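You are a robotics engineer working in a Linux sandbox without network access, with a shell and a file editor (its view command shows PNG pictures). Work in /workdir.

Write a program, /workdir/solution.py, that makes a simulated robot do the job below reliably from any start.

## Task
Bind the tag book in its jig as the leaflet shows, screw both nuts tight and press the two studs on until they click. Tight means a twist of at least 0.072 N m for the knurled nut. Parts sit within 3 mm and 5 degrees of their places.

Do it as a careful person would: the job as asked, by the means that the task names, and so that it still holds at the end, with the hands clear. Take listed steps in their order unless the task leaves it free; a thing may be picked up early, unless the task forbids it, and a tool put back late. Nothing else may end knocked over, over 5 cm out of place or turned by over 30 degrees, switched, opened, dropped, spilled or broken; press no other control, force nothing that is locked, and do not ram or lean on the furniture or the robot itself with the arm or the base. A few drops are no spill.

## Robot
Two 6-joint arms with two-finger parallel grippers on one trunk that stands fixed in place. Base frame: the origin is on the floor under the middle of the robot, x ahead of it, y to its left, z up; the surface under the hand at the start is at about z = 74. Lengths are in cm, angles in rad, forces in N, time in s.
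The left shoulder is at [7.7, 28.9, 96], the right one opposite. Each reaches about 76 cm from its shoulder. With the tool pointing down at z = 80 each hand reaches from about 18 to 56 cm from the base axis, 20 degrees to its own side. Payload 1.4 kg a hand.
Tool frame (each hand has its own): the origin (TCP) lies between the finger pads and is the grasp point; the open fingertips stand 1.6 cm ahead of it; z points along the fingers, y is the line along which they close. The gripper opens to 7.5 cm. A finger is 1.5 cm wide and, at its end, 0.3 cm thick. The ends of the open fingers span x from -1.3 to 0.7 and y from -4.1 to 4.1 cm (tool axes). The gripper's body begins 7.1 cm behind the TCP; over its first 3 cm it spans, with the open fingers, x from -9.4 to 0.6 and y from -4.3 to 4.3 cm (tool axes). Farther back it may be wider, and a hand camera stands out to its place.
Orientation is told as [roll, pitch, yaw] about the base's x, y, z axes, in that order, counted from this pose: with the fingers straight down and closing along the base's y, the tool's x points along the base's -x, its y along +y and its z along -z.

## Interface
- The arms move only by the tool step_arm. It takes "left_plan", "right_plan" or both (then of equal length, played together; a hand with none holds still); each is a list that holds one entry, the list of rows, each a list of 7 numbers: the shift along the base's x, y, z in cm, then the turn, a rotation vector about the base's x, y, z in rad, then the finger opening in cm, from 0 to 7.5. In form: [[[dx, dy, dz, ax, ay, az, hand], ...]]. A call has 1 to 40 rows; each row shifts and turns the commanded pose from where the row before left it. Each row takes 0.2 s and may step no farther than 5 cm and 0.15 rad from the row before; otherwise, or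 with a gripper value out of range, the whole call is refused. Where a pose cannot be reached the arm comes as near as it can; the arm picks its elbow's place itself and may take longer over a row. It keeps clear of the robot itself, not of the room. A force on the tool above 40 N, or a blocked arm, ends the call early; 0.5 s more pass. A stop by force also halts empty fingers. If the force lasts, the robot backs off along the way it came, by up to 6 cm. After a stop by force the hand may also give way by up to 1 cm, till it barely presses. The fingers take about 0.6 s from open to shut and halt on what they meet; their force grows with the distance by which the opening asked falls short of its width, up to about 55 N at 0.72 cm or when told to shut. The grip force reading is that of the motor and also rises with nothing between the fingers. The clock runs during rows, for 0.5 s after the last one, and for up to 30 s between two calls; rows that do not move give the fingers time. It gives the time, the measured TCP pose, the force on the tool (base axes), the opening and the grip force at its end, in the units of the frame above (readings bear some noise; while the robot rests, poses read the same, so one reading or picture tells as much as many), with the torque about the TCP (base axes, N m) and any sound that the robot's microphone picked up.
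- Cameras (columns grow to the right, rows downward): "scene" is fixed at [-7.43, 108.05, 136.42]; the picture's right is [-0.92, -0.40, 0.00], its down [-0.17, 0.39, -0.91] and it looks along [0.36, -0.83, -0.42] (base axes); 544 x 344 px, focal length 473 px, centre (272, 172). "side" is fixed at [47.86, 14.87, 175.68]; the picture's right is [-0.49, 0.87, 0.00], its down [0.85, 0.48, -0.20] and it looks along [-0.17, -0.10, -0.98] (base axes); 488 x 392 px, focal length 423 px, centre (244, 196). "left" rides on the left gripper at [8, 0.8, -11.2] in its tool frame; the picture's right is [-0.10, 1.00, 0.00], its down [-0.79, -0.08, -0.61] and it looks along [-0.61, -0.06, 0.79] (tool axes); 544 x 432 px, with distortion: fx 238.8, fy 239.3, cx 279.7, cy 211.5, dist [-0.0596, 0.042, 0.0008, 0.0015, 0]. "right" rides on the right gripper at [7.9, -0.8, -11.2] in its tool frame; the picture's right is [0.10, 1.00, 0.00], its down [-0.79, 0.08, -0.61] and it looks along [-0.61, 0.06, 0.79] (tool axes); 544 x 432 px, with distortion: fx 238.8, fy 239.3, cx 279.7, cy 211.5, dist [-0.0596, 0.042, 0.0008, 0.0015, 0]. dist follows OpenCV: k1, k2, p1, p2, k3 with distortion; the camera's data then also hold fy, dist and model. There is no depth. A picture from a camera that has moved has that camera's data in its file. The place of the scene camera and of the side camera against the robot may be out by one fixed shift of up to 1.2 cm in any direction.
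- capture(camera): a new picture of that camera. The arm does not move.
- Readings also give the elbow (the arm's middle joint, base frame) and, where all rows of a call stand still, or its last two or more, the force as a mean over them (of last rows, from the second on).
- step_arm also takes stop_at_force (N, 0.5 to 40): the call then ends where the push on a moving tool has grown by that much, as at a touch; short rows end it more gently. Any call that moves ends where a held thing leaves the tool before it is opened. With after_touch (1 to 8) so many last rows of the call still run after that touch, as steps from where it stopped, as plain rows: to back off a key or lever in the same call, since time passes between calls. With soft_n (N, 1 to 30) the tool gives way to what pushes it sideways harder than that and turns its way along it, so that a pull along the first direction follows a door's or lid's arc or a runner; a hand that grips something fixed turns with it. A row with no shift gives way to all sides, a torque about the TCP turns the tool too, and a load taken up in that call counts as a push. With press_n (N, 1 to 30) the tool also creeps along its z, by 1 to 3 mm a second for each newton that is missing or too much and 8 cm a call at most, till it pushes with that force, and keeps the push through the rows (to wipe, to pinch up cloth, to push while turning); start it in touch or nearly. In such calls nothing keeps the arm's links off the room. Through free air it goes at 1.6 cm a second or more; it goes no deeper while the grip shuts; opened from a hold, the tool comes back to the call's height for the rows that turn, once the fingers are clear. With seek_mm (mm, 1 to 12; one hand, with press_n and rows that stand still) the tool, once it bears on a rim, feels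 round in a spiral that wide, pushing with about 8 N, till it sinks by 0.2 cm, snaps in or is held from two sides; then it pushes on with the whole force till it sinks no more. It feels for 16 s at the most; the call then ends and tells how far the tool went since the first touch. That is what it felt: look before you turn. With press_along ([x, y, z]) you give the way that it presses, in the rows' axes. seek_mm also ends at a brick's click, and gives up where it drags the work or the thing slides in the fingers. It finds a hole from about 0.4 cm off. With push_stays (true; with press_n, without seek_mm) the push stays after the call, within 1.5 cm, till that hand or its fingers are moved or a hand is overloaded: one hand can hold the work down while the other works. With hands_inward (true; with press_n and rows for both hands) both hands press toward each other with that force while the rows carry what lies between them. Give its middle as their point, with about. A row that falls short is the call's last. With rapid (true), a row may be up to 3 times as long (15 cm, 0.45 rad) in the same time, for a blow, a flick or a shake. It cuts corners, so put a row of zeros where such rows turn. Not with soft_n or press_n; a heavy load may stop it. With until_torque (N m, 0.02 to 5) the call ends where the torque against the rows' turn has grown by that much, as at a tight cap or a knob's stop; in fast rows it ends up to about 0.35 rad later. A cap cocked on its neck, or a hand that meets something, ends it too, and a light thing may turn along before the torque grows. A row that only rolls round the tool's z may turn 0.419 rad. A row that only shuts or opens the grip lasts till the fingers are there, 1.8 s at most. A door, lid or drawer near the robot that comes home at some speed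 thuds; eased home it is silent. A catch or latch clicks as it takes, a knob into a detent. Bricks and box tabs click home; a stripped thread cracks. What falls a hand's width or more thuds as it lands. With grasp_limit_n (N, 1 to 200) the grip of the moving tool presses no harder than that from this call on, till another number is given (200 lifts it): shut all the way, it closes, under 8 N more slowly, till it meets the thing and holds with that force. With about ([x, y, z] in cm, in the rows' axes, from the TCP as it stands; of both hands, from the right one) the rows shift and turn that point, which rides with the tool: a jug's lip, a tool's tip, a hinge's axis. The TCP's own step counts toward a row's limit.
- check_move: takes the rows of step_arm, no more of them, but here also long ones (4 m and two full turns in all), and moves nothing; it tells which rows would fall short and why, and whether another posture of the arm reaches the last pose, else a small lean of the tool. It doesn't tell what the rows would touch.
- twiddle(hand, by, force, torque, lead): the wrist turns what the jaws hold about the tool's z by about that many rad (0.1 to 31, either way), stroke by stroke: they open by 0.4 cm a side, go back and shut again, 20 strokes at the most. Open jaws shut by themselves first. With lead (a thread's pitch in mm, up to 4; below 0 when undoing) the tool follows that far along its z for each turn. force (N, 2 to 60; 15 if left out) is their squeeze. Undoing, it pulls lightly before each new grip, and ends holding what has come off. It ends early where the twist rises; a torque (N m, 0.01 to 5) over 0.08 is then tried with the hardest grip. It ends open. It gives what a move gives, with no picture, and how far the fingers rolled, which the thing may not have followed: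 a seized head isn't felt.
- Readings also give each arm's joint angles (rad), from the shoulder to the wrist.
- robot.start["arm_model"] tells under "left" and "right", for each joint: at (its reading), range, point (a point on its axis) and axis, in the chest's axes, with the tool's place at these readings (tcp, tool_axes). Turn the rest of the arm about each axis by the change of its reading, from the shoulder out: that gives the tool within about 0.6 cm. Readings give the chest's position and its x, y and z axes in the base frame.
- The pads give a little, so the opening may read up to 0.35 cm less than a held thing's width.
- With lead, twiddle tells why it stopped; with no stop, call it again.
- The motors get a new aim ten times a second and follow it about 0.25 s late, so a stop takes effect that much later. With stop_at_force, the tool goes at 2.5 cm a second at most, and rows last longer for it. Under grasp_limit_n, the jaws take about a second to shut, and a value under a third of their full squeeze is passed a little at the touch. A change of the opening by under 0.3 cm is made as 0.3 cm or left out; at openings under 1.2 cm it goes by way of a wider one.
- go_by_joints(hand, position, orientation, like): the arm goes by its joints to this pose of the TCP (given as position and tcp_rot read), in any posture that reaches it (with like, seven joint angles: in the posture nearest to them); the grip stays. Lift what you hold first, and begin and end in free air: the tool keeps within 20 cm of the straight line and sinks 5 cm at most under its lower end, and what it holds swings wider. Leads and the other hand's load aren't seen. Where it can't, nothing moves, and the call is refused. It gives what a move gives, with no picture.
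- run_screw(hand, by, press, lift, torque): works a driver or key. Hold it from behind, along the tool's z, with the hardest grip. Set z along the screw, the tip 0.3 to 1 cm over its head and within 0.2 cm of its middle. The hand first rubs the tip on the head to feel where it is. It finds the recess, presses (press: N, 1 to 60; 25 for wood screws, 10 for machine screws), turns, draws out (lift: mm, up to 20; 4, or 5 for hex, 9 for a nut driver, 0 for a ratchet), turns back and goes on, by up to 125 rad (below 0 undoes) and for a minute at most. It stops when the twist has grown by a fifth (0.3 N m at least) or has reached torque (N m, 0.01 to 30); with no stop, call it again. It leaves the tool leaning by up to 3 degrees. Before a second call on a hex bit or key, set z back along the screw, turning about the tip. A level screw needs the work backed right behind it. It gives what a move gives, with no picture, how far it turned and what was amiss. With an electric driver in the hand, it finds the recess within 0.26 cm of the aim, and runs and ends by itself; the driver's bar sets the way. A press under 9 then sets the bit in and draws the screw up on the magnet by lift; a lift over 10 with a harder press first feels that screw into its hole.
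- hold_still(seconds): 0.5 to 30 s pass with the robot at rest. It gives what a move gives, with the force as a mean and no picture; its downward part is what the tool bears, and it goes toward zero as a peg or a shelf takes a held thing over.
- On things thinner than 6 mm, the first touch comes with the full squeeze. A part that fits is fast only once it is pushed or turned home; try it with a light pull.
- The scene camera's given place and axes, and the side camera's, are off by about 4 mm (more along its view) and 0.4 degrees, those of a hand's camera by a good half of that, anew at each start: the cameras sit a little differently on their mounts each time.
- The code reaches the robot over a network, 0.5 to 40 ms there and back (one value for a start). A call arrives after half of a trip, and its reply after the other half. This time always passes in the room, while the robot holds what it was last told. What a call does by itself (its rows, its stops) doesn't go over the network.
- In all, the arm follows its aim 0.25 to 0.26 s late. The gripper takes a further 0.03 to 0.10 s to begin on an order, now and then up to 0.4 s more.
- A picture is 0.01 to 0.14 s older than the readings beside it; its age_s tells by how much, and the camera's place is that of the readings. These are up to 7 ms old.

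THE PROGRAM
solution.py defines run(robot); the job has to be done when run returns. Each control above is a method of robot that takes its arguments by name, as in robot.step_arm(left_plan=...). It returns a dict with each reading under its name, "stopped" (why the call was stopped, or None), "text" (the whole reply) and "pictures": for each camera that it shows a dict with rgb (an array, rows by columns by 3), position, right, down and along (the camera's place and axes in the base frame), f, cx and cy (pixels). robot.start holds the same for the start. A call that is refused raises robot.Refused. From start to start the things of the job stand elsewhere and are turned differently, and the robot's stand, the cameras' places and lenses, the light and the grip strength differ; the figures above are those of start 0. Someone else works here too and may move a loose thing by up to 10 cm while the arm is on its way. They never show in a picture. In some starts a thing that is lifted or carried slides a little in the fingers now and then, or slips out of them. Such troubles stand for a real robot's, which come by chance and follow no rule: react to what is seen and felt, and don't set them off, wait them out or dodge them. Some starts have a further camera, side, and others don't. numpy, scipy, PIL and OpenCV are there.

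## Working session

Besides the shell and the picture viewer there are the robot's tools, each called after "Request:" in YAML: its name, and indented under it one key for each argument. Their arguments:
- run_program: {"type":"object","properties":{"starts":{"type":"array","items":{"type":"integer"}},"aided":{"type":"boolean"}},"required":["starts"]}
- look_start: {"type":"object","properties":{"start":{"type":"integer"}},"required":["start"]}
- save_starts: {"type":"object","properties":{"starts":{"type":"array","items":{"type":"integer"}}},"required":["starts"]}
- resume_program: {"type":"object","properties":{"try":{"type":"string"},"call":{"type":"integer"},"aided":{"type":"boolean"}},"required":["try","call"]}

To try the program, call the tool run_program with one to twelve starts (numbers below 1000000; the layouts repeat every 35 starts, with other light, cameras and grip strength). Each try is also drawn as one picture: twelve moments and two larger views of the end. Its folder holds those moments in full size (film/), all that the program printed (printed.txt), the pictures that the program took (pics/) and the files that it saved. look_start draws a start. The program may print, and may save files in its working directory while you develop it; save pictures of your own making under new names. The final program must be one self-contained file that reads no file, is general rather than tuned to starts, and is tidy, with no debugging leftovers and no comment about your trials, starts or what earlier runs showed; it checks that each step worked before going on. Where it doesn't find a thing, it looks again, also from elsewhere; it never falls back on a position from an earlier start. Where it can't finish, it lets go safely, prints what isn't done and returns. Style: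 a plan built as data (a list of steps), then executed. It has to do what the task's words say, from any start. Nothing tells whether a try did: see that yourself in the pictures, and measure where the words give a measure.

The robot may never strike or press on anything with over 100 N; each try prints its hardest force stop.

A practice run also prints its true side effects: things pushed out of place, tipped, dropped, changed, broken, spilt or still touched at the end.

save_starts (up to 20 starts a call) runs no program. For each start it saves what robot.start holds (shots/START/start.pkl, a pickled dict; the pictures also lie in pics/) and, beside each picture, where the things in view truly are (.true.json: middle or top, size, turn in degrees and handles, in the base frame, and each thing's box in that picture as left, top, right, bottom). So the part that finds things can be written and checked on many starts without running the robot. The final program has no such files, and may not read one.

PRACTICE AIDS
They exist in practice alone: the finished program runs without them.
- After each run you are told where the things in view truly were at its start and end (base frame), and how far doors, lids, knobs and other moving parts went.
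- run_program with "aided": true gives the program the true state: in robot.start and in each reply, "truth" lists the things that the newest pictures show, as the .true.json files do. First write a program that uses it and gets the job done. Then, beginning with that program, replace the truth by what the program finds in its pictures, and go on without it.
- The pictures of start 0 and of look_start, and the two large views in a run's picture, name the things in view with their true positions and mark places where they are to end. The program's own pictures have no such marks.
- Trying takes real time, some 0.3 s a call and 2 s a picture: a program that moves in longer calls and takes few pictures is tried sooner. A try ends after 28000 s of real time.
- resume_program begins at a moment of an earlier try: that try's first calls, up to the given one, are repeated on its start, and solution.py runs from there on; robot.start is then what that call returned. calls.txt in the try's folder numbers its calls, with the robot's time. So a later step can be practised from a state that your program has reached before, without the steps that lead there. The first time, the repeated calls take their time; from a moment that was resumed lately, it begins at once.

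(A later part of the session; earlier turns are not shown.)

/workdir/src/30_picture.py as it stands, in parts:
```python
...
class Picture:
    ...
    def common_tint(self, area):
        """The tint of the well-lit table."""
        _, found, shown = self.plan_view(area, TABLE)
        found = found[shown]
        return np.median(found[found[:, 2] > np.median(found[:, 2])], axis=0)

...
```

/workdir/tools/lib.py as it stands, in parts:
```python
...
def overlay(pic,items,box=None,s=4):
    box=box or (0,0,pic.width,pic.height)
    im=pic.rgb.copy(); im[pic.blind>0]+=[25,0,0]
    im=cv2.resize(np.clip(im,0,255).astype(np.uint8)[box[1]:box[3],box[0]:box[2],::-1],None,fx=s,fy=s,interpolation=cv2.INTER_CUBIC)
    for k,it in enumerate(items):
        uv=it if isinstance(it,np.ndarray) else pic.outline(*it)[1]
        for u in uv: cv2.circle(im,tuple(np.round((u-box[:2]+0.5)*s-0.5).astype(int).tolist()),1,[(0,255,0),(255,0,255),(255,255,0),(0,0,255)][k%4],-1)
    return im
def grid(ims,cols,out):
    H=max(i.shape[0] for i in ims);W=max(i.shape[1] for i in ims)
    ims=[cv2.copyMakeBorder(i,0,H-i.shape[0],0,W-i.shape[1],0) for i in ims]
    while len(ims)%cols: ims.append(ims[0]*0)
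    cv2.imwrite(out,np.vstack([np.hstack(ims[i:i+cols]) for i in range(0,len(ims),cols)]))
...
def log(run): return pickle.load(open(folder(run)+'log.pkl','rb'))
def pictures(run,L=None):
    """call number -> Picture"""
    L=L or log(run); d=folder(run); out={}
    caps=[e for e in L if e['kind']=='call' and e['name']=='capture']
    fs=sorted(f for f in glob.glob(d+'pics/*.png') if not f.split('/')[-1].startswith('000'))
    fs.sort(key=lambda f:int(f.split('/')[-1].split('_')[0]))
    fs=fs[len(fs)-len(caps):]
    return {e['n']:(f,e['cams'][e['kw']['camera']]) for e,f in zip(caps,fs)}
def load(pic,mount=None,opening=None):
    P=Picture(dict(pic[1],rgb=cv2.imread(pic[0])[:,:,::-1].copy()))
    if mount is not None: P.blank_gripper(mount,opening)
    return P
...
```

```bash
cd /workdir && sed -n 260,480p src/60_job.py; cat build.sh; cat exp/dev.py
```

```text
    def regrasp(self, kind, pose, grasp):
        """Take hold of a part that is on its post or pin already."""
        hand = self.worker
        hand.travel(shifted(pose @ grasp, 2 * Z), grip=min(OPEN, kind.width + 1.4))
        hand.engaged = True
        hand.take_hold(kind, pose, grasp, ())

    # ---- pages and bars

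    def threading_grasps(self, kind, seat):
        hand = self.worker
        grasps = [grasp for grasp in fitting_grasps(kind)
                  if hand.can_work(hand.jig @ seat @ grasp, hand.jig @ frame((POST_TOP + 0.6) * Z) @ grasp)]
        return sorted(grasps, key=lambda grasp: -min(hand.room(hand.jig @ seat @ grasp), -0.15))

    def thread(self, kind):
        """Thread a page or bar onto the posts and lay it on the stack."""
        hand, seat = self.worker, frame((BACK + sum(other.height for other, _ in self.bound)) * Z)
        usable = partial(self.threading_grasps, kind, seat)
        grasp = self.easiest(usable)[0]
        height = self.inspect(kind, seat, grasp, POST_TOP) if self.troubled else None
        if height is None:
            self.fetch(kind, usable)
        elif height > SEATED:
            self.regrasp(kind, hand.jig @ shifted(seat, height * Z), grasp)
        if hand.load:
            grasp = inverse(hand.held)
            self.lower(seat)
        self.confirm(kind, seat, grasp)

    def lower(self, seat):
        """Work the held page or bar over the posts' ends and their shoulders, down to its seat."""
        hand, shoulder = self.worker, frame((POST_TOP - THREAD) * Z)
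        for _ in range(5):
            if not hand.engaged:
                hand.jig = self.set_on(JIG, hand.jig, self.book(hand), frame(POST_TOP * Z))
            goal = hand.jig @ shoulder @ inverse(hand.held)
            hand.engaged = hand.pose[2, 3] < goal[2, 3] - 0.3 or hand.peck(goal, 12)
            if hand.engaged:
                break
            hand.hoist(goal[2, 3] + THREAD + 0.6)
        else:
            raise Interrupted(f"the {hand.load.name} sticks on the posts")
        goal = shifted(hand.jig @ seat @ inverse(hand.held), 0.3 * Z)
        if goal[2, 3] < hand.pose[2, 3]:
            hand.slide(goal, speed=0.6, free=False)
        hand.let_go()

    # ---- nuts

    def trimmings(self):
        """The shapes on the front cover, with their poses."""
        return [(kind.shape, self.worker.jig @ pose) for kind, pose in self.bound if kind.round]

    def sweep(self, position, grasp):
        """The least and greatest yaw of a nut at this position between which a grasp can turn it, if wide enough."""
        hand = self.worker
        middle, ends = yaw_of(hand.facing(position)), []
        for way in (-1, 1):
            turns = middle + way * np.radians(np.arange(0, 91, 10))
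            ends += list(takewhile(lambda turn: hand.can_work(upright(position + Z / 2, turn) @ grasp), turns))[-1:]
        return ends if ends and np.ptp(ends) > 0.8 else None

    def screwing_grasps(self, position):
        sweeps = [(self.sweep(position, grasp), grasp) for grasp in fitting_grasps(KNURLED_NUT)]
        spans = [(min(np.ptp(ends), 2.0), grasp) for ends, grasp in sweeps if ends]
        return [grasp for _, grasp in sorted(spans, key=lambda span: -span[0])]

    def screw(self, x):
        """Set a nut on the post at x and screw it down tight."""
        hand, seat = self.worker, frame([x, 0, CLOSED + SHEET])
        position = (hand.jig @ seat)[:3, 3]
        seat, usable = inverse(hand.jig) @ hand.facing(position), partial(self.screwing_grasps, position)
        grasp = self.easiest(usable)[0]
        height = self.inspect(KNURLED_NUT, seat, grasp, POST_TOP) if self.troubled else None
        if height is None:
            self.fetch(KNURLED_NUT, usable)
            least, greatest = self.easiest(self.sweep, position, hand.grasp)
            cover = hand.jig @ frame(CLOSED * Z)
            place = upright([x, 0, POST_TOP - CLOSED], (least + 3 * greatest) / 4 - yaw_of(cover))
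            cover = self.set_on(COVER, cover, self.trimmings(), place)
            hand.engaged = True
            self.tighten(carry(cover, [x, 0, SHEET]), FREE_RUN)
        else:
            self.regrasp(KNURLED_NUT, hand.jig @ shifted(seat, height * Z), grasp)
            self.tighten(hand.source[:3, 3] - height * Z, 0)
        hand.let_go()
        self.confirm(KNURLED_NUT, seat, hand.grasp)

    def tighten(self, centre, slack):
        """Turn the nut down: in whole strokes for its slack, then bit by bit till its twist has clearly risen above
        what the arm needs while the nut runs freely."""
        hand, felt, idle = self.worker, 0.0, 0.11
        least, greatest = self.easiest(self.sweep, centre, hand.grasp)
        nut = hand.pose @ hand.held
        yaw = yaw_of(nut)
        tool = upright([*centre[:2], nut[2, 3]], yaw) @ inverse(hand.held)
        steadying = 7 * unit(carry(hand.jig, [0, -1.5, 0]) - centre - Z)         # holds the book down in its jig
        while felt < 0.14:
            if slack < -8 * TURN:
                raise Interrupted("the nut does not get tight")
            if yaw < least + 0.15:
                hand.release()
                tool, yaw = hand.turn(upright(centre + 0.1 * Z, yaw) @ hand.grasp, centre, greatest - yaw), greatest
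                hand.settle(tool, 0.22, 0.2, 3)
                hand.shut()
            step = min(yaw - least, max(slack, 0.2))
            force = -3 * Z if slack > 0 else steadying
            tool, yaw, slack = hand.turn(tool, centre, -step, force=force), yaw - step, slack - step
            felt = max(0.0, felt + hand.twist - idle - 0.045) * (slack < 0)
            idle += 0.15 * min(hand.twist - idle, 0.04)
            note("probe", twist=hand.twist, felt=felt, idle=idle, slack=slack, yaw=yaw, miss=difference(hand.pose, tool), lag=hand.aim - hand.joints, truth=peek(hand) if yaw < least + 0.15 and slack < 2 or felt >= 0.14 else None)
        hand.turn(tool, centre, 0.06, force=steadying)

    # ---- studs

    def pressing_grasps(self, kind, seat):
        hand = self.worker
        poses = [hand.facing((hand.jig @ seat)[:3, 3] + height * Z) for height in (0, 2.5)]
        return [grasp for grasp in fitting_grasps(kind) if hand.can_work(*(pose @ grasp for pose in poses))]

    def press(self, kind, y):
        """Set a stud on the pin at y and press it till it clicks."""
        seat = frame([0, y, CLOSED + SHEET])
        self.worker, self.helper = sorted((self.worker, self.helper),
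                                          key=lambda hand: np.linalg.norm((hand.home @ seat)[:3, 3] - hand.points[0]))
        hand = self.worker
        seat, usable = inverse(hand.jig) @ hand.facing((hand.jig @ seat)[:3, 3]), partial(self.pressing_grasps, kind, seat)
        grasp = self.easiest(usable)[0]
        height = self.inspect(kind, seat, grasp, CLOSED + PIN_TOP) if self.troubled else None
        if height is None:
            self.fetch(kind, usable)
            cover, hand.clicks = hand.jig @ frame(CLOSED * Z), 0
            cover = self.set_on(COVER, cover, self.trimmings(), upright([0, y, PIN_TOP], yaw_of(seat)))
            hand.engaged = True
            self.push_home(cover @ upright([0, y, SHEET], yaw_of(seat)) @ inverse(hand.held))
        elif not hand.clicks:
            self.regrasp(kind, hand.jig @ shifted(seat, height * Z), grasp)
            self.push_home(shifted(hand.pose, -height * Z))
        self.confirm(kind, seat, hand.grasp)

    def push_home(self, goal):
        """Push harder and harder till the stud clicks; a slant toward the fingers' own line spares the wrist."""
        hand = self.worker
        for push in (6, 11, 15, 18, 21, 24):
            if not hand.clicks:
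                hand.bear(goal, push * (0.45 * goal[:3, 2] * [1, 1, 0] - Z))
                note("press", push=push, heard=hand.reply.get("heard"), miss=difference(hand.pose, goal))
        if not hand.clicks:
            raise Interrupted(f"the {hand.load.name} does not click")
        hand.let_go()

    # ---- trouble

    def recover(self):
        """Empty both hands safely: a part that is on its post stays there, any other goes back where it lay."""
        for hand in (self.worker, self.helper):
            kind = None if hand.engaged else hand.load
            hand.relax()
            hand.send([], still=2)
            if kind:
                if hand.holds() and np.linalg.norm(difference(hand.source @ hand.grasp, hand.pose)[:3]) > 1:
                    hand.put(hand.source)
                self.remember(hand, kind, hand.source)
            hand.let_go()

    def withdraw(self):
        self.recover()
        self.helper.park()
        self.worker.park()

    def attempt(self, text, action, arguments):
        """Do a step, clearing up and trying again after trouble. Tells whether it was done."""
        self.troubled = False
        for _ in range(8):
            try:
                if self.troubled:
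                    self.recover()
                action(self, *arguments)
                return True
            except (Interrupted, self.worker.robot.Refused) as trouble:
                print(f"While trying to {text}: {trouble}")
                note("trouble", text=str(trouble))
                self.troubled = True
        return False


PLAN = [
    ("find the jig and the parts", Job.get_ready),
    ("thread the first spacer bar", Job.thread, SPACER_BAR),
    ("thread the pink page", Job.thread, PINK_PAGE),
    ("thread the second spacer bar", Job.thread, SPACER_BAR),
    ("thread the cream page", Job.thread, CREAM_PAGE),
    ("thread the third spacer bar", Job.thread, SPACER_BAR),
    ("thread the gold page", Job.thread, GOLD_PAGE),
    ("thread the fourth spacer bar", Job.thread, SPACER_BAR),
    ("thread the front cover", Job.thread, FRONT_COVER),
    ("screw the far nut tight", Job.screw, POST_X),
    ("screw the near nut tight", Job.screw, -POST_X),
    ("press on the rose stud", Job.press, ROSE_STUD, MIDDLE_PIN),
    ("press on the jewel stud", Job.press, JEWEL_STUD, TIP_PIN),
    ("take the hands clear", Job.withdraw),
]


def run(robot):
    job = Job(robot)
    for index, (text, action, *arguments) in enumerate(PLAN):
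        if not job.attempt(text, action, arguments):
            print("Not done:", "; ".join(step[0] for step in PLAN[index:]))
            job.attempt("let go", Job.withdraw, ())
            return
    print("The book is bound.")
#!/bin/bash
# usage: build.sh [python lines]  -> dev build
cd /workdir; (cat src/[0-6]*.py exp/dev.py; for l in "$@"; do echo "$l"; done) > solution.py; python3 -m py_compile solution.py && wc -l solution.py


# ---------------------------------------------------------------- dev only
import pickle, traceback, io, glob, time
np.set_printoptions(linewidth=200, suppress=True, precision=2)
LOG = []; TAP = [None]
def note(kind_, **data): LOG.append(dict(kind=kind_, n=TAP[0].n, wall=time.time(), cpu=time.process_time(), **data))
def named(x): return next((k for k, v in globals().items() if v is x and k.isupper()), None)
class Tap:
    def __init__(s, robot): s.robot, s.start, s.Refused, s.n = robot, robot.start, robot.Refused, 0; TAP[0] = s
    def __getattr__(s, name):
        f = getattr(s.robot, name)
        def call(**kw):
            if s.n > MOST: raise RuntimeError('too long')
            r = f(**kw); s.n += 1
            note('call', name=name, kw=kw, r={k: v for k, v in r.items() if k not in ('pictures', 'text')},
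                 cams={c: {k: v for k, v in p.items() if k != 'rgb'} for c, p in r.get('pictures', {}).items()})
            return r
        return call
def peek(hand):
    if 'truth' not in hand.robot.start or not PEEK: return None
    return [(t['name'], t['centre'], t['yaw'], t.get('tilt')) for t in hand.robot.capture(camera=hand.side).get('truth', []) if t['name'] == 'back cover' or (t['name'] == 'knurled nut' and t['centre'][2] > 78)]
_look, _fit, _loose, _peck, _adjust = Hand.look, Picture.fit, Picture.fit_loose, Hand.peck, Hand.adjust
def look(self):
    P = _look(self); P.n, P.mount, P.opening = self.robot.n, self.mount, self.opening
    note('look', side=self.side, camera=P.camera, mount=self.mount, opening=self.opening, tint=self.table_tint, by=traceback.extract_stack()[-2].name); return P
def fit(self, shape, expected, spread, reach, others=(), tries=12):
    f = _fit(self, shape, expected, spread, reach, others, tries)
    if hasattr(self, 'n'):
        b = inverse(self.camera)
        note('fit', shape=named(shape), pose=b @ f.pose, guess=b @ expected, backed=f.backed, count=f.count, others=[(named(s), b @ p) for s, p in others], mount=self.mount, opening=self.opening, camera=self.camera, by=[fr.name for fr in traceback.extract_stack()[-6:-1] if fr.name[0] != '<' and fr.name not in ('loose', 'refit')][-2:]); LOG[-1]['n'] = self.n
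    return f
def loose(self, kind, *a):
    f = _loose(self, kind, *a); LOG[-1].update(what=kind.name, alike=float(f.backed > 0)); return f
def peck(self, goal, rubs, first=0):
    n = self.robot.n; ok = _peck(self, goal, rubs, first)
    note('peck', what=self.load.name, ok=ok, calls=self.robot.n - n, miss=difference(self.pose, goal), rubs=sum(e['kind'] == 'rub' and e['n'] > n for e in LOG[-80:]), most=rubs); return ok
_rub = Arm.rub
def rub(self, *a): z = self.pose[2, 3]; _rub(self, *a); note('rub', force=self.rubbing, z=z, goal=a[0][2, 3])
def adjust(self, views): r = _adjust(self, views); note('adjust', side=self.side, misfit=r, offsets=self.offsets, jig=self.jig); return r
Hand.look, Picture.fit, Picture.fit_loose, Hand.peck, Hand.adjust, Arm.rub = look, fit, loose, peck, adjust, rub
def freeze(job):
    class P(pickle.Pickler):
        def persistent_id(s, o): return 'robot' if o is TAP[0] else named(o) if isinstance(o, Kind) else None
        def reducer_override(s, o):
            if isinstance(o, (Job, Hand, Fit, Sighting)): return (dict, ([('cls', type(o).__name__)] + [(k, v) for k, v in o.__dict__.items() if k != 'reply'],))
            return NotImplemented
    b = io.BytesIO(); P(b).dump(job); return b.getvalue()
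def thaw(blob):
    class U(pickle.Unpickler):
        def persistent_load(s, i): return TAP[0] if i == 'robot' else globals()[i]
    def build(o):
        if isinstance(o, dict) and 'cls' in o:
            x = object.__new__(globals()[o['cls']]); x.__dict__.update({k: build(v) for k, v in o.items() if k != 'cls'}); return x
        return type(o)(map(build, o)) if isinstance(o, (list, tuple)) else o
    return build(U(io.BytesIO(blob)).load())
Job.hunts = 0
PEEK = True; RESUME = None; UNTIL = 99; MOST = 1300
def main(robot):
    first = 0
    if RESUME:
        first = RESUME[1]; job = thaw([e for e in pickle.load(open(glob.glob('/workdir/runs/%s*/log.pkl' % RESUME[0])[0], 'rb')) if e['kind'] == 'step' and e['index'] == first][0]['state'])
    else: job = Job(robot)
    for k, (text, action, *args) in list(enumerate(PLAN))[first:UNTIL]:
        note('step', index=k, text=text, state=freeze(job))
        if not job.attempt(text, action, args): print('FAILED', text); job.attempt('let go', Job.withdraw, ()); break
    note('step', index=k + 1, text='end', state=freeze(job)); print('done', robot.n)
def run(robot):
    tap = Tap(robot); t = time.time()
    note('start', r={k: v for k, v in robot.start.items() if k != 'pictures'})
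    try: main(tap)
    except Exception: note('error', text=traceback.format_exc()); print([e['text'] for e in LOG if e['kind'] == 'step'][-1:], tap.n, traceback.format_exc()[-300:])
    finally: print('%d s' % (time.time() - t)); pickle.dump(LOG, open('log.pkl', 'wb'))
```

```bash
cd /workdir/tools && cat lib.py ed.py sm.py ev.py n33.py n19.py n34.py; ls; ls ..
```

```text
import glob,pickle,json,sys
import os
for f in sorted(glob.glob(os.environ.get('SRC','/workdir/src')+'/[0-8]*.py')): exec(compile(open(f).read(),f,'exec'))
np.set_printoptions(linewidth=200,suppress=True,precision=3)
def start(s): return pickle.load(open(f'/workdir/shots/{s}/start.pkl','rb'))
def truth(s):
    T={}
    for f in glob.glob(f'/workdir/shots/{s}/pics/*.true.json'):
        for t in json.load(open(f))['things']: T[(t['name'],tuple(t['centre']))]=t
    return list(T.values())
def campose(p): return frame(p['position'],Rotation.from_matrix(np.array([p['right'],p['down'],p['along']]).T).as_matrix())
def toolpose(r,h): return frame(r[h+'_position'],Rotation.from_euler('xyz',r[h+'_tcp_rot']).as_matrix()@DOWN)
def overlay(pic,items,box=None,s=4):
    box=box or (0,0,pic.width,pic.height)
    im=pic.rgb.copy(); im[pic.blind>0]+=[25,0,0]
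    im=cv2.resize(np.clip(im,0,255).astype(np.uint8)[box[1]:box[3],box[0]:box[2],::-1],None,fx=s,fy=s,interpolation=cv2.INTER_CUBIC)
    for k,it in enumerate(items):
        uv=it if isinstance(it,np.ndarray) else pic.outline(*it)[1]
        for u in uv: cv2.circle(im,tuple(np.round((u-box[:2]+0.5)*s-0.5).astype(int).tolist()),1,[(0,255,0),(255,0,255),(255,255,0),(0,0,255)][k%4],-1)
    return im
def grid(ims,cols,out):
    H=max(i.shape[0] for i in ims);W=max(i.shape[1] for i in ims)
    ims=[cv2.copyMakeBorder(i,0,H-i.shape[0],0,W-i.shape[1],0) for i in ims]
    while len(ims)%cols: ims.append(ims[0]*0)
    cv2.imwrite(out,np.vstack([np.hstack(ims[i:i+cols]) for i in range(0,len(ims),cols)]))
class Fake:
    def __init__(s,st): s.start=st
def folder(run): return glob.glob('/workdir/runs/%s/'%(run.replace(':','_start') if ':' in run else run+'*'))[0]
def log(run): return pickle.load(open(folder(run)+'log.pkl','rb'))
def pictures(run,L=None):
    """call number -> Picture"""
    L=L or log(run); d=folder(run); out={}
    caps=[e for e in L if e['kind']=='call' and e['name']=='capture']
    fs=sorted(f for f in glob.glob(d+'pics/*.png') if not f.split('/')[-1].startswith('000'))
    fs.sort(key=lambda f:int(f.split('/')[-1].split('_')[0]))
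    fs=fs[len(fs)-len(caps):]
    return {e['n']:(f,e['cams'][e['kw']['camera']]) for e,f in zip(caps,fs)}
def load(pic,mount=None,opening=None):
    P=Picture(dict(pic[1],rgb=cv2.imread(pic[0])[:,:,::-1].copy()))
    if mount is not None: P.blank_gripper(mount,opening)
    return P
def showfit(pics,e,s=4,half=90):
    P=load(pics[e['n']],e['mount'],e['opening']); it=(globals()[e['shape']],e['pose'],[(globals()[a],b) for a,b in e['others']])
    uv=P.outline(*it)[1]; c=((uv.min(0)+uv.max(0))/2).astype(int) if len(uv) else np.array([272,216]); c=np.clip(c,half,[P.width-half,P.height-half])
    im=overlay(P,[it],(c[0]-half,c[1]-half,c[0]+half,c[1]+half),s)[::-1,::-1].copy()
    cv2.putText(im,'%d %s %.2f'%(e['n'],e['shape'],e['backed']),(3,16),0,0.55,(0,0,255),2); return im
import io
def state(run,index):
    L=log(run); blob=[e for e in L if e['kind']=='step' and e['index']==index][0]['state']
    class U(pickle.Unpickler):
        def persistent_load(s,i): return None if i=='robot' else globals()[i]
    def build(o):
        if isinstance(o,dict) and 'cls' in o:
            x=object.__new__(globals()[o['cls']]); x.__dict__.update({k:build(v) for k,v in o.items() if k!='cls'}); x.__dict__.setdefault('shift',np.zeros(3)); [x.__dict__.setdefault(k,v) for k,v in dict(clicks=0,wear=np.ones(6),owed=np.zeros(6)).items()]; return x
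        return type(o)(map(build,o)) if isinstance(o,(list,tuple)) else o
    return build(U(io.BytesIO(blob)).load())
def edit(path, *pairs):
    path='/workdir/src/'+path if '/' not in path else path
    s=open(path).read()
    for old,new in pairs:
        if isinstance(old,tuple):
            a=s.index(old[0]); b=s.index(old[1],a+1) if old[1] else len(s); s=s[:a]+new+s[b:]
        else:
            assert s.count(old)==1,(s.count(old),old); s=s.replace(old,new)
    open(path,'w').write(s)
from lib import *
# sm.py NNN [starts]: summary of a batch
for d in sorted(glob.glob('/workdir/runs/%s_start*'%sys.argv[1])):
    r=d.split('start')[-1]
    if len(sys.argv)>2 and r not in sys.argv[2:]: continue
    L=log(sys.argv[1]+':'+r); out=[]
    for e in L:
        k=e['kind']
        if k=='step': out.append('|%d@%d'%(e['index'],e['n']))
        elif k=='peck': out.append(('s' if e['most']>6 else '')+('' if e['ok'] else '!')+str(e['rubs']))
        elif k=='confirm': out.append('z%.1f/%.2f'%(e['astray'][2]*10,e['backed'][1]) if e['backed'][1] else 'none')
        elif k=='trouble': out.append('T%d'%e['n'])
        elif k=='press' and (e['heard'] or e['push']>35): out.append('P%d%s'%(e['push'],e['heard']))
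        elif k=='probe' and e['felt']>=.14: out.append('N%.2f/%.2f-%.2f'%(5.6-e['slack']/6.283,e['twist'],e['idle']))
        elif k=='sits': out.append('%s%.1f'%('in' if e['entered'] else '^',e['at'][2]*10))
        elif k=='error': out.append('ERROR')
    c=[e for e in L if e['kind']=='call']
    print(r,' '.join(out),'| pics',sum(e['name']=='capture' for e in c),'wall %d cpu %d capwall %d'%(L[-1]['wall']-L[0]['wall'],L[-1]['cpu']-L[0]['cpu'],sum(b['wall']-a['wall'] for a,b in zip(L,L[1:]) if b.get('name')=='capture')),'t0',round(L[0]['wall']%1e4))
from lib import *
# ev.py run [from to] : events of a run
L=log(sys.argv[1]); a,b=(map(int,sys.argv[2:4]) if len(sys.argv)>3 else (0,1e9)); kinds=sys.argv[4].split(',') if len(sys.argv)>4 else None
np.set_printoptions(precision=1)
U=np.array([10,10,10,1e3,1e3,1e3])
for e in L:
    k=e['kind']
    if not a<=e['n']<=b or (kinds and k not in kinds): continue
    if k=='step': print('==',e['n'],e['text'])
    elif k=='fit' and ('search' not in e['by'] or (kinds and 'search' in kinds and e['backed']>.45)): print(' ',e['n'],e['by'][-1][:10],e.get('what',e['shape']),'%.2f/%d'%(e['backed'],e['count']),'%.2f'%e['alike'] if 'alike' in e else '',(e['camera']@e['pose'])[:3,3].round(2).tolist(),(twist_of(inverse(e['guess'])@e['pose'])*U).round().astype(int).tolist())
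    elif k=='peck': print(' ',e['n'],'PECK',e['what'],e['ok'],'calls',e['calls'],'rubs',e['rubs'],(e['miss']*U).round(1))
    elif k=='confirm': print(' ',e['n'],'CONFIRM',e['name'],(e['astray']*U).round(1),np.round(e['backed'],2).tolist())
    elif k=='adjust': print(' ',e['n'],'adjust',e['side'],'%.2f'%e['misfit'],(e['offsets']*1e3).round(),e['jig'][:3,3].round(2).tolist())
    elif k=='probe': print(' ',e['n'],'probe %.2f felt %.2f slack %.2f yaw %.1f'%(e['twist'],e['felt'],e['slack']/6.283,e['yaw']),(e['miss']*U).round().astype(int).tolist(),(e['lag']*1e3).round().astype(int).tolist(),[(t[1],t[2],t[3]) for t in e['truth'] or []])
    elif k=='call' and (e['r'].get('stopped') or e['r'].get('heard')): print(' ',e['n'],'STOP',e['r'].get('stopped'),e['r'].get('heard'))
    elif k=='sits': print(' ',e['n'],'SITS',(e['at']*10).round(1),e['entered'])
    elif k=='trouble': print(' ',e['n'],'TROUBLE',e['text'][:120])
    elif k=='press': print(' ',e['n'],'press',e['push'],e['heard'],(e['miss']*U).round())
    elif k in('press','error','trouble'): print(' ',e['n'],k,{a:str(b)[-200:] for a,b in e.items() if a not in('kind','n')})
from lib import *
# n33.py run n... : full pictures with the last fits
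run=sys.argv[1]; L=log(run); pics=pictures(run,L); ims=[]
for n in map(int,sys.argv[2:]):
    fs=[e for e in L if e['kind']=='fit' and e['n']==n]; lk=[e for e in L if e['kind']=='look' and e['n']==n][0]
    P=load(pics[n],lk['mount'],lk['opening']); last={e['shape']:e for e in fs[::-1]}
    im=overlay(P,[(globals()[e['shape']],e['guess'],[]) for e in last.values() if e['shape'] in('JIG',)],s=1.4); cv2.putText(im,str(n),(5,20),0,.7,(0,0,255),2); ims.append(im)
grid(ims,2,'../v/a.png')
from lib import *
np.set_printoptions(precision=1)
# n19.py run from to name: calls with tool pose and truth of a named part
L=log(sys.argv[1]); a,b=int(sys.argv[2]),int(sys.argv[3]); nm=sys.argv[4]; by={e['n']:e['by'] for e in L if e['kind']=='look'}
for e in L:
    if a<=e['n']<=b:
        if e['kind']=='call':
            r=e['r']; s='left' if 'left_plan' in e['kw'] or e['kw'].get('camera')=='left' else 'right'
            if e['name']=='capture':
                print(e['n'],'look',by.get(e['n']),[(t['centre'],t['yaw'],t.get('tilt')) for t in r.get('truth',[]) if nm in t['name']][:2],[(f['shape'],round(f['backed'],2)) for f in L if f['kind']=='fit' and f['n']==e['n']][:4])
            elif len(sys.argv)<6:
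                T=toolpose(r,s); print(e['n'],s[0],len(e['kw'][s+'_plan'][0]),T[:3,3],np.degrees(r[s+'_tcp_rot']).round(),'open',r[s+'_opening'],'gf',r[s+'_grasp_force'],np.array(r[s+'_ft_force']).round(),r.get('heard') or '',(r['stopped'] or '')[:30])
        elif e['kind']=='trouble': print(e['n'],'TROUBLE',e['text'][:60])
from n32 import *
np.set_printoptions(precision=1)
def allviews(run,side,redo=()):
    h,V,J=views(run,side); L=log(run); pics=pictures(run,L)
    st=L[0]['r']; h.links=np.array(st[side+'_joint angles'])[MOVING]
    for e in L:
        if e['kind']=='call' and e['name']=='step_arm' and side+'_plan' in e['kw']: h.read(e['r'])
        if e['kind']=='look' and e['side']==side and e['n'] in redo:
            P=load(pics[e['n']],e['mount'],e['opening']); P.camera=e['camera']; P.table_tint=e['tint']; best=Fit(None)
            for dx in (-5,-3,-1,1):
              for dz in (-4,-2,0):
                f=P.fit(JIG,shifted(J,[1+dx,1,dz]),[2,2,2,.1,.1,.1],24,tries=8); best=max(best,f,key=lambda f:f.backed)
            V[e['n']]=(h.links.copy(),inverse(P.camera)@best.pose,'redo%.2f'%best.backed)
    return h,dict(sorted(V.items())),J
def ik(h,T,q):
    return least_squares(lambda a:np.r_[difference(T,h.forward(a))*[1,1,1,30,30,30],(a-q)*.01],q+[0,0,.05,0,0,0]).x
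if __name__=='__main__':
  h,V,J=allviews(sys.argv[1],sys.argv[2],list(map(int,sys.argv[3:])))
  for n,(q,p,by) in V.items():
    T=J@inverse(p)@inverse(h.mount); a=ik(h,T,q)
    print(n,by[:8].ljust(8),' '.join('%5.2f'%v for v in q),'|',' '.join('%5.0f'%v for v in (a-q)*1e3),'|',' '.join('%5.1f'%v for v in difference(T,h.forward(q))*[1,1,1,57.3,57.3,57.3]),'| %.2f'%np.linalg.norm(difference(T,h.forward(a))))
a1.py
a2.py
a3.py
a4.py
b1.py
b2.py
b3.py
b4.py
bundle.py
c1.py
col.py
col2.py
d1.py
d2.py
d3.py
d4.py
d5.py
d6.py
d7.py
d8.py
e1.pkl
e1.py
e2.py
ed.py
ev.py
f1.py
f2.py
f3.pkl
f3.py
g0.py
g1.pkl
g1.py
g2.pkl
g2.py
j1.py
k1.py
k2.py
k3.py
k4.py
kin.py
lib.py
ls.py
m1.py
m2.pkl
m2.py
m3.py
mock.py
mont.py
n1.py
n10.py
n11.py
n12.py
n13.py
n14.py
n15.py
n16.py
n17.py
n18.py
n19.py
n2.py
n20.py
n21.py
n22.py
n23.py
n24.py
n25.py
n26.py
n27.py
n28.py
n29.py
n3.py
n30.py
n31.py
n32.py
n33.py
n34.py
n4.py
n5.py
n6.py
n7.py
n8.py
n9.py
p1.py
plot.py
r2.py
r3.py
r4.py
r5.py
reach.py
s1.py
sf.py
short.py
sm.py
sn.py
tr.py
tv.py
__pycache__
build.sh
exp
old
pics
runs
shots
solution.py
src
start0
tools
v
```

```bash
cd /workdir/tools && python3 sm.py 037 && python3 ev.py 037:190 0 70 && python3 n33.py 037:190 16 243
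```

```text
179 |0@0 |1@28 1 s9 z0.5/0.86 |2@85 1 s3 z1.8/0.93 |3@139 0 s1 z0.9/0.96 |4@198 0 s0 z2.0/0.98 |5@253 0 s0 z0.5/0.91 |6@285 0 s3 z1.3/0.90 |7@313 0 s7 z1.5/0.91 |8@349 0 s10 z1.9/0.91 |9@404 ^0.5 in-3.9 N6.08/0.26-0.13 z0.2/0.97 |10@577 in-4.1 N6.16/0.24-0.12 z0.6/0.92 |11@748 in-4.4 P18snap z0.3/0.90 |12@784 in-4.8 P18snap z0.7/0.95 |13@822 |14@828 | pics 122 wall 3113 cpu 61 capwall 136 t0 8671
182 |0@0 |1@26 0 s0 z0.8/0.94 |2@76 0 s0 z1.7/0.93 |3@109 0 s0 z0.4/0.97 |4@143 0 s0 z1.7/0.90 |5@190 0 s0 z0.5/0.94 |6@215 0 s0 z1.4/0.90 |7@242 1 s0 z0.6/0.91 |8@290 0 s6 z2.2/0.93 |9@349 in-3.9 N6.16/0.28-0.15 z0.3/0.95 |10@521 in-4.1 N6.19/0.35-0.12 z0.6/0.95 |11@668 ^0.1 in-4.5 P15snap z0.9/0.62 |12@749 ^0.7 in-4.6 P18snap z1.3/0.90 |13@804 |14@810 | pics 122 wall 2999 cpu 53 capwall 135 t0 8671
189 |0@0 |1@26 0 s0 z0.5/0.81 |2@83 0 s0 z2.0/0.94 |3@118 0 s5 z-0.6/0.84 |4@156 0 s0 z2.1/0.96 |5@204 1 s5 z-0.2/0.84 |6@263 0 s7 z2.1/0.87 |7@296 0 s0 z0.4/0.74 |8@329 0 s3 z1.3/0.88 |9@383 ^2.0 in-4.3 N6.06/0.28-0.14 z-0.0/0.94 |10@573 in-3.7 N6.08/0.27-0.12 z0.2/0.85 |11@685 in-3.9 P18snap z1.3/0.82 |12@726 in-4.6 P18snap z1.7/0.95 |13@771 |14@777 | pics 117 wall 2914 cpu 55 capwall 136 t0 8739
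190 |0@0 T26 |1@46 0 s0 z1.1/0.98 |2@134 0 s0 z1.6/0.96 |3@161 0 s3 z0.9/0.96 |4@213 T320 none T432 none T540 none T638 none T754 none T878 none T970 none T1084 |5@1090 | pics 405 wall 2903 cpu 477 capwall 456 t0 8706
195 |0@0 |1@26 T73 z20.1/0.29 T89 z5.1/0.50 T140 z5.9/0.53 0 s!12 !3 !2 !0 !0 0 s!0 !0 !0 !0 0 z3.7/0.98 |2@386 T399 none T490 none T515 none T599 none T662 none T981 T1009 none T1102 |3@1110 | pics 209 wall 2285 cpu 176 capwall 222 t0 8706
201 |0@0 |1@26 0 s0 z0.4/0.87 |2@80 0 s0 z1.7/0.93 |3@109 0 s3 z0.3/0.90 |4@162 !3 1 s0 z1.5/0.96 |5@236 0 s1 z0.2/0.79 |6@270 0 s0 z1.3/0.91 |7@298 0 s1 z0.6/0.91 |8@332 0 s7 z1.0/0.94 |9@392 in-3.5 N6.14/0.20-0.13 z0.0/0.97 |10@503 in-4.3 N6.11/0.22-0.10 z0.5/0.97 |11@640 in-4.3 P18snap z1.1/0.85 |12@685 in-4.4 P18snap z1.2/0.91 |13@755 |14@761 | pics 120 wall 2767 cpu 54 capwall 139 t0 8670
204 |0@0 |1@26 T61 T77 z4.6/0.54 T96 T112 z-0.1/0.57 z7.0/0.38 T119 z2.3/0.49 T128 z1.2/0.57 z2.1/0.37 T135 z2.7/0.55 z0.0/0.55 |2@141 T155 none 1 s0 z-5.2/0.91 |3@203 T217 T231 none T251 T265 none T285 none T309 T323 none T341 |4@353 | pics 84 wall 1052 cpu 175 capwall 105 t0 8705
205 |0@0 |1@28 1 s3 z0.6/0.94 |2@89 0 s0 z2.5/0.93 |3@117 0 s0 z0.0/0.94 |4@148 2 s0 z2.5/0.90 |5@207 0 s1 z0.2/0.81 |6@254 0 s0 z2.5/0.81 |7@282 0 s2 z0.3/0.88 |8@312 0 s3 z1.4/0.91 |9@370 ^1.3 in-4.1 N6.05/0.25-0.11 z-0.2/0.95 |10@531 ^0.7 in-3.7 N6.05/0.26-0.10 z0.3/0.85 |11@651 in-5.1 P18snap z0.9/0.80 |12@687 in-4.2 P18snap z1.3/0.90 |13@729 |14@735 | pics 120 wall 2576 cpu 55 capwall 139 t0 8706
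208 |0@0 |1@26 0 s0 z0.4/0.81 |2@62 !3 0 s0 z2.0/0.90 |3@98 0 s0 z0.6/0.87 |4@149 0 s0 z2.7/0.87 |5@212 0 s0 z-0.1/0.84 |6@268 0 s0 z1.8/0.88 |7@293 1 s3 z0.2/0.67 |8@330 0 s2 z1.6/0.91 |9@384 in-3.3 N6.16/0.34-0.17 z-0.3/0.98 |10@569 in-3.9 N6.17/0.28-0.14 z0.3/0.90 |11@700 ^0.6 in-4.0 P21snap z0.4/0.53 |12@776 ^0.5 ^0.4 ^0.1 in-4.5 P18snap z0.8/0.93 |13@842 |14@848 | pics 132 wall 3080 cpu 59 capwall 143 t0 8669
209 |0@0 |1@28 0 s0 z1.3/0.95 |2@83 0 s0 z1.4/0.93 |3@112 1 s0 z0.4/0.93 |4@141 0 s0 z1.4/0.99 |5@195 0 s2 z1.1/0.91 |6@227 0 s0 z1.2/0.93 |7@254 1 s0 z1.0/0.89 |8@307 0 s!12 0 s!12 0 s!12 0 s!12 0 s!12 T478 none 0 s!12 0 s!12 0 s!12 0 s!12 0 s7 z1.5/0.97 |9@621 in-3.3 N6.11/0.25-0.11 z-0.5/0.97 |10@766 ^1.3 in-4.6 N6.11/0.28-0.09 z0.2/0.95 |11@894 in-3.7 P18snap z-0.1/0.75 |12@930 in-4.2 P18snap z2.3/0.86 |13@995 |14@1001 | pics 144 wall 4394 cpu 55 capwall 164 t0 8738
== 0 find the jig and the parts
  4 spot_jig JIG 0.91/511  [49.79, 9.18, 73.68] [0, 0, 0, -1, 1, -1]
  4 adjust right 0.59 [ -1. -18. -19. -59. -19.  17.] [51.76, 11.19, 75.4]
  6 calibrate JIG 0.97/554  [52.29, 11.17, 75.43] [5, -1, 0, -1, -2, -1]
  6 adjust right 0.73 [  -1.    2.   11. -103.  -10.   50.] [52.3, 10.68, 75.4]
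  8 calibrate JIG 0.98/505  [52.5, 10.79, 75.42] [2, 1, 0, 10, -15, 7]
  8 adjust right 0.90 [  -0.   11.   17. -112.   -9.   59.] [52.42, 10.65, 75.4]
  10 calibrate JIG 0.92/520  [52.51, 10.73, 75.48] [1, 1, 1, 11, -15, -1]
  10 adjust right 1.00 [   1.   16.   11. -107.   -7.   67.] [52.49, 10.7, 75.4]
  26 TROUBLE the left camera does not find the jig
  36 spot_jig JIG 0.91/449  [51.14, 13.84, 74.27] [0, 0, 0, 0, 0, 0]
  36 adjust left 0.46 [  1. -17. -17. -43.  23.   5.] [52.86, 12.69, 75.4]
  38 calibrate JIG 0.96/546  [53.02, 12.25, 75.53] [2, -4, 1, 5, -2, 1]
  38 adjust left 0.61 [  3.  -1.  -6. -70.  20.  -1.] [52.72, 12.18, 75.4]
  40 calibrate JIG 0.94/423  [52.7, 12.15, 75.39] [0, 0, 0, 5, 1, 0]
  40 adjust left 0.63 [  4.   1.  -6. -73.  19.   1.] [52.6, 12.02, 75.4]
  42 calibrate JIG 0.91/478  [52.57, 12.04, 75.35] [0, 0, 0, 3, -1, -2]
  42 adjust left 0.63 [  4.  -0.  -5. -73.  18.  -1.] [52.52, 11.9, 75.4]
== 46 thread the first spacer bar
  49 fit_loose spacer bar 0.57/57 0.00 [45.89, 10.65, 76.75] [2, 9, 20, 14, 2, -5]Traceback (most recent call last):
  File "/workdir/tools/n33.py", line 5, in <module>
    fs=[e for e in L if e['kind']=='fit' and e['n']==n]; lk=[e for e in L if e['kind']=='look' and e['n']==n][0]
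                                                            ~~~~~~~~~~~~~~~~~~~~~~~~~~~~~~~~~~~~~~~~~~~~~~~~~^^^
IndexError: list index out of range
```

```bash
cd /workdir/tools && cat n24.py n23.py n25.py mock.py; ls ../runs | sed 's/_start.*//' | uniq -c | tail -20; df -h /workdir | tail -1
```

```text
from lib import *
np.set_printoptions(precision=2)
run=sys.argv[1]; K=globals()[sys.argv[2]]; L=log(run); pics=pictures(run,L); ims=[]; calls={e['n']:e for e in L if e['kind']=='call'}
J=[t for c in calls.values() for t in c['r'].get('truth',[]) if t['name']=='binding jig'][0]['centre']
for n in map(int,sys.argv[3:]):
    e=[e for e in L if e['kind']=='look' and e['n']==n][0]; P=load(pics[n],e['mount'],e['opening']); P.camera=e['camera']; P.table_tint=e['tint']
    y=e['camera'][1,3]; area=(J[0]-30,J[0]+16,y-28,y+28); O=[(JIG,upright([J[0],J[1]+5.3,PLATE]))]; items=[]
    for c in P.candidates(K,area,TRAY+.4):
        p=c@frame(-K.middle); f,sh=(r[0] for r in P.tints_at(carry(p,K.face)[None])); fs=[P.fit(K.shape,p@upright(K.middle,t)@frame(-K.middle),[1.5,1.5,1,.05,.05,.12],9,O,7) for t in (0,np.pi)]
        b=max(fs,key=lambda f:f.backed); items.append((K.shape,inverse(P.camera)@b.pose))
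        print(n,c[:2,3],round(np.degrees(yaw_of(c))),P.resembles(K,p,O),np.median(f[sh],0)-P.table_tint,[(round(f.backed,2),f.count) for f in fs],b.pose[:3,3])
    ims.append(overlay(P,items[:3],s=2)[::-1,::-1])
grid(ims,2,'../v/a.png')
from lib import *
import collections,time
# search on logged pictures against truth: found / missed / false
NAMES={'spacer bar':SPACER_BAR,'pink page':PINK_PAGE,'cream page':CREAM_PAGE,'gold page':GOLD_PAGE,'teal front cover':FRONT_COVER,'binding jig':BINDING_JIG,'knurled nut':KNURLED_NUT,'red rose stud':ROSE_STUD,'blue jewel stud':JEWEL_STUD}
R=collections.Counter(); t0=time.process_time()
for run in sys.argv[1:]:
    L=log(run); pics=pictures(run,L); calls={e['n']:e for e in L if e['kind']=='call'}
    for e in L:
        if e['kind']!='look' or e['by'] not in('survey','spot_jig'): continue
        P=load(pics[e['n']],e['mount'],e['opening']); P.camera=e['camera']; P.table_tint=e['tint'] if e['tint'] is not None else P.common_tint((28,64,-48,48))
        T=calls[e['n']]['r'].get('truth',[]); J=[t for c in calls.values() for t in c['r'].get('truth',[]) if t['name']=='binding jig'][0]['centre']
        for name,K in NAMES.items():
            if (K is BINDING_JIG)!=(e['by']=='spot_jig') or (e['n']>30 and K is not CREAM_PAGE): continue
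            y=e['camera'][1,3]; area=(J[0]-30,J[0]+16,y-28,y+28); level=PLATE if K is BINDING_JIG else TRAY+.4*(K.height==SHEET)
            fits=P.search(K,area,level,[] if K is BINDING_JIG else [(JIG,upright([J[0],J[1]+5.3,PLATE]))]); used=set()
            for t in T:
                if t['name']!=name or t['foot_top_z'][0]>75.65: continue
                pose=upright([*t['centre'][:2],t['foot_top_z'][0] if K is not BINDING_JIG else PLATE],np.radians(t['yaw']+90))@frame(-K.middle)
                hit=[i for i,f in enumerate(fits) if np.linalg.norm((f.pose-pose)[:2,3])<(4.5 if K is BINDING_JIG else 2.5)]; used|=set(hit)
                if P.tints_at(carry(pose,K.face)[None])[1].mean()>.8 and abs(t['centre'][1]-y)<22:
                    R[name,'found' if hit else 'missed']+=1
                    if not hit: print(run,e['n'],'missed',name,t['centre'],[(f.pose[:3,3].round(1),round(f.backed,2)) for f in fits])
            for i,f in enumerate(fits):
                if i not in used: R[name,'false']+=1; print(run,e['n'],'false',name,f.pose[:3,3].round(1),round(np.degrees(yaw_of(f.pose))),round(f.backed,2))
print(sorted(R.items()),time.process_time()-t0)
import sys; runs=sys.argv[1:]; sys.argv=['mock.py','1']+runs
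import lib
from lib import *
_pf=Job.plan_fetch
def pf(s,kind,place,usable):
    r=_pf(s,kind,place,usable)
    if r:
        hand,pose,grasp,laid=r; T=pose@grasp; e=np.degrees(Rotation.from_matrix(T[:3,:3]@DOWN).as_euler('xyz'))
        print("%s:%s s%s t%.0f y%.0f r%.2f%s"%(kind.name[:4],hand.side[0],"%.2f,%.2f"%(hand.book_strain,hand.table_strain),e[1],e[2],hand.room(T),'' if laid is None else ' >%.0f,%.0f'%(np.degrees(yaw_of(laid)),carry(inverse(hand.home)@laid,kind.middle)[1])),end=' | ')
    return r
Job.plan_fetch=pf
exec(open('mock.py').read().replace("if (h.aim<h.limits","if 0 and (h.aim<h.limits").replace("print('drift',h.side)","pass"))
from lib import *
import time
# ideal robot and ideal pictures: catches code errors and reach gaps. mock.py first_step runs...
def note(k,**d):
    if k=='trouble': print('   trouble',d)
def peek(h): return None
import lib; lib.note,lib.peek=note,peek
class Mock:
    class Refused(Exception): pass
    def __init__(s,job): s.job,s.n,s.rows,s.start=job,0,0,{}; s.cmd={h.side:h.forward(h.aim) for h in (job.worker,job.helper)}; s.q={h.side:h.aim for h in (job.worker,job.helper)}; s.o={'left':7.5,'right':7.5}
    def step_arm(s,**kw):
        s.n+=1; r={'stopped':None,'heard':'snap'}
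        for h in (s.job.worker,s.job.helper):
            rows=kw.get(h.side+'_plan',[[]])[0]; assert len(rows)<=40; s.rows+=len(rows)
            for w in rows:
                assert np.isfinite(w).all() and 0<=w[6]<=7.5 and np.linalg.norm(w[:3])<=5 and np.linalg.norm(w[3:6])<=.15
                s.cmd[h.side]=frame(s.cmd[h.side][:3,3]+w[:3],rotation(w[3:6])@s.cmd[h.side][:3,:3]); s.o[h.side]=max(w[6],h.load.width-.1 if h.load else 0)
            if rows:
                a=h.aim-SAG; f=h.friction(h.angles); s.q[h.side]=np.clip(s.q[h.side],a-f*.9,a+f*.9)
                if np.linalg.norm(difference(s.cmd[h.side],h.forward(h.aim)))>.02: print('drift',h.side)
                if (h.aim<h.limits[0]+[0,0,.05,0,0,0]).any() or (h.aim>h.limits[1]).any(): print('limit',h.side,h.aim)
            p=h.forward(s.q[h.side]); q=np.zeros(7); q[MOVING]=s.q[h.side]
            r.update({h.side+'_position':p[:3,3]-h.shift,h.side+'_tcp_rot':Rotation.from_matrix(p[:3,:3]@DOWN).as_euler('xyz'),h.side+'_joint angles':q,h.side+'_opening':s.o[h.side],h.side+'_ft_torque':[0,0,.3 if s.n%17<2 else .1]})
        return r
class Pic:
    def __init__(s,h): s.camera=h.pose@h.mount; h.robot.n+=1
    def fit(s,shape,e,*a,**k): return Fit(e,backed=.95)
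    def fit_loose(s,kind,e,*a,**k): return Fit(e,backed=.95)
    def refit(s,shape,e,*a,**k): return Fit(e,backed=.95)
    def search(s,*a,**k): return []
    def resembles(s,*a): return True
Hand.look=lambda h: Pic(h)
Hand.gauge=lambda h,k,p,o: p
_p=Hand.peck
def peck(h,goal,*a): r=_p(h,goal,*a); h.hoist(goal[2,3]-.35); return r
_s=Job.slips_on
def slips(j,goal,*a): h=j.worker.held; _s(j,goal,*a); j.worker.correct_range(.1); j.worker.held=h; j.worker.hoist(goal[2,3]-.35); return True
Job.slips_on=slips
Hand.peck=peck; Job.hunts=0
if __name__=='__main__':
  for r in sys.argv[2:]:
    j=state(r,1); m=Mock(j); j.worker.robot=j.helper.robot=m; out=[]; t0=time.process_time()
    new=Job.__new__(Job)
    L=log(r); T={(t['name'],tuple(t['centre'])):t for e in L if e['kind'] in('start','call') and e['n']<27 for t in e['r'].get('truth',[])}
    j.loose=[s for s in j.loose if s.backed>.76 and not s.kind.round]; jt=[t for t in T.values() if t['name']=='back cover'][0]['centre']
    for t in T.values():
        for K in (KNURLED_NUT,ROSE_STUD,JEWEL_STUD):
            if K.name.split()[0] in t['name'].split(): j.loose.append(Sighting(K,frame([t['centre'][0]-jt[0],t['centre'][1]-jt[1]-5.3,TRAY-PLATE]),.9))
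    for h in (j.worker,j.helper): h.rubbing=.8; h.book_strain=h.table_strain=0; h.limits[0,2]=STRAIGHT_ELBOW
    for k,(text,action,*args) in enumerate(PLAN):
        if k==0: continue
        if k<int(sys.argv[1]): j.bound.append((args[0],frame((BACK+sum(o.height for o,_ in j.bound))*Z))); continue
        n=m.n; ok=j.attempt(text,action,args); out.append('%d%s%s'%(m.n-n,j.worker.side[0],'' if ok else '!'))
        if not ok: break
    print(r,out,'rows',m.rows,'cpu %d'%(time.process_time()-t0))
      1 017
      1 018
      1 019
      1 020
      1 021
      2 022
      8 023
     12 024
      1 025
      2 026
      1 027
      1 028
      6 029
      1 030
      1 031
      1 032
      1 033
     12 034
     12 035
     10 037
/dev/vda        252G  5.0G   77G   7% /
```

```bash
cd /workdir/tools && cat > q1.py <<'E'
from lib import *
np.set_printoptions(precision=2)
run=sys.argv[1]; L=log(run); pics=pictures(run,L); ims=[]
for e in L:
    if e['kind']=='look' and e['n']<int(sys.argv[2]):
        P=load(pics[e['n']],e['mount'],e['opening']); P.camera=e['camera']
        print(e['n'],e['side'],e['by'],P.common_tint((28,64,-48,48)),e['tint'],e['camera'][:3,3])
        if e['n'] in map(int,sys.argv[3:]): ims.append(overlay(P,[],s=1.2)[::-1,::-1])
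grid(ims,2,'../v/a.png')
E
python3 q1.py 037:190 60 4 18 20 36
```

```text
4 right spot_jig [ 0.11 -0.14  5.33] None [ 26.65  -5.02 110.67]
6 right calibrate [ 0.11 -0.14  5.26] [ 0.11 -0.14  5.33] [34.34 -0.88 96.41]
8 right calibrate [ 0.11 -0.13  5.25] [ 0.11 -0.14  5.33] [40.37 -8.13 94.1 ]
10 right calibrate [ 0.11 -0.13  5.25] [ 0.11 -0.14  5.33] [ 48.48 -13.81  93.27]
12 right survey [ 0.12 -0.14  5.26] [ 0.11 -0.14  5.33] [ 30.35 -21.24 105.98]
14 right survey [ 0.12 -0.14  5.27] [ 0.11 -0.14  5.33] [ 37.26 -21.99 105.9 ]
18 left spot_jig [ 0.   -0.13  5.52] None [ 27.43   5.03 109.83]
20 left spot_jig [ 0.   -0.11  5.53] [ 0.   -0.13  5.52] [ 32.43  11.51 110.03]
22 left spot_jig [ 0.   -0.15  5.52] [ 0.   -0.11  5.53] [ 20.24  -0.41 110.08]
24 left spot_jig [ 0.   -0.1   5.53] [ 0.   -0.15  5.52] [ 34.13  14.61 109.95]
26 left spot_jig [ 0.   -0.12  5.53] [ 0.   -0.1   5.53] [ 25.18   3.27 110.02]
32 left spot_jig [ 0.   -0.12  5.53] [ 0.   -0.12  5.53] [ 27.35   4.9  110.17]
34 left spot_jig [ 0.   -0.09  5.54] [ 0.   -0.12  5.53] [ 32.65  11.49 110.05]
36 left spot_jig [ 0.02 -0.17  5.5 ] [ 0.   -0.09  5.54] [ 20.23  -0.33 110.1 ]
38 left calibrate [ 0.03 -0.17  5.48] [ 0.02 -0.17  5.5 ] [40.83  9.97 96.03]
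40 left calibrate [ 0.03 -0.18  5.48] [ 0.02 -0.17  5.5 ] [42.82 18.47 94.07]
42 left calibrate [ 0.02 -0.18  5.49] [ 0.02 -0.17  5.5 ] [50.13 23.86 92.88]
44 left survey [ 0.   -0.12  5.53] [ 0.02 -0.17  5.5 ] [ 30.98  33.21 105.47]
46 left survey [ 0.   -0.15  5.52] [ 0.02 -0.17  5.5 ] [ 39.52  33.17 105.37]
49 left approach [ 0.01 -0.12  5.51] [ 0.02 -0.17  5.5 ] [34.82 11.02 86.22]
52 left survey [ 0.   -0.11  5.53] [ 0.02 -0.17  5.5 ] [ 31.09  33.19 105.51]
54 left survey [ 0.01 -0.17  5.5 ] [ 0.02 -0.17  5.5 ] [ 39.47  33.11 105.33]
56 left survey [ 0.02 -0.15  5.49] [ 0.02 -0.17  5.5 ] [ 31.25   7.22 105.2 ]
58 left survey [ 0.09 -0.17  5.45] [ 0.02 -0.17  5.5 ] [ 29.51  11.57 107.5 ]
```

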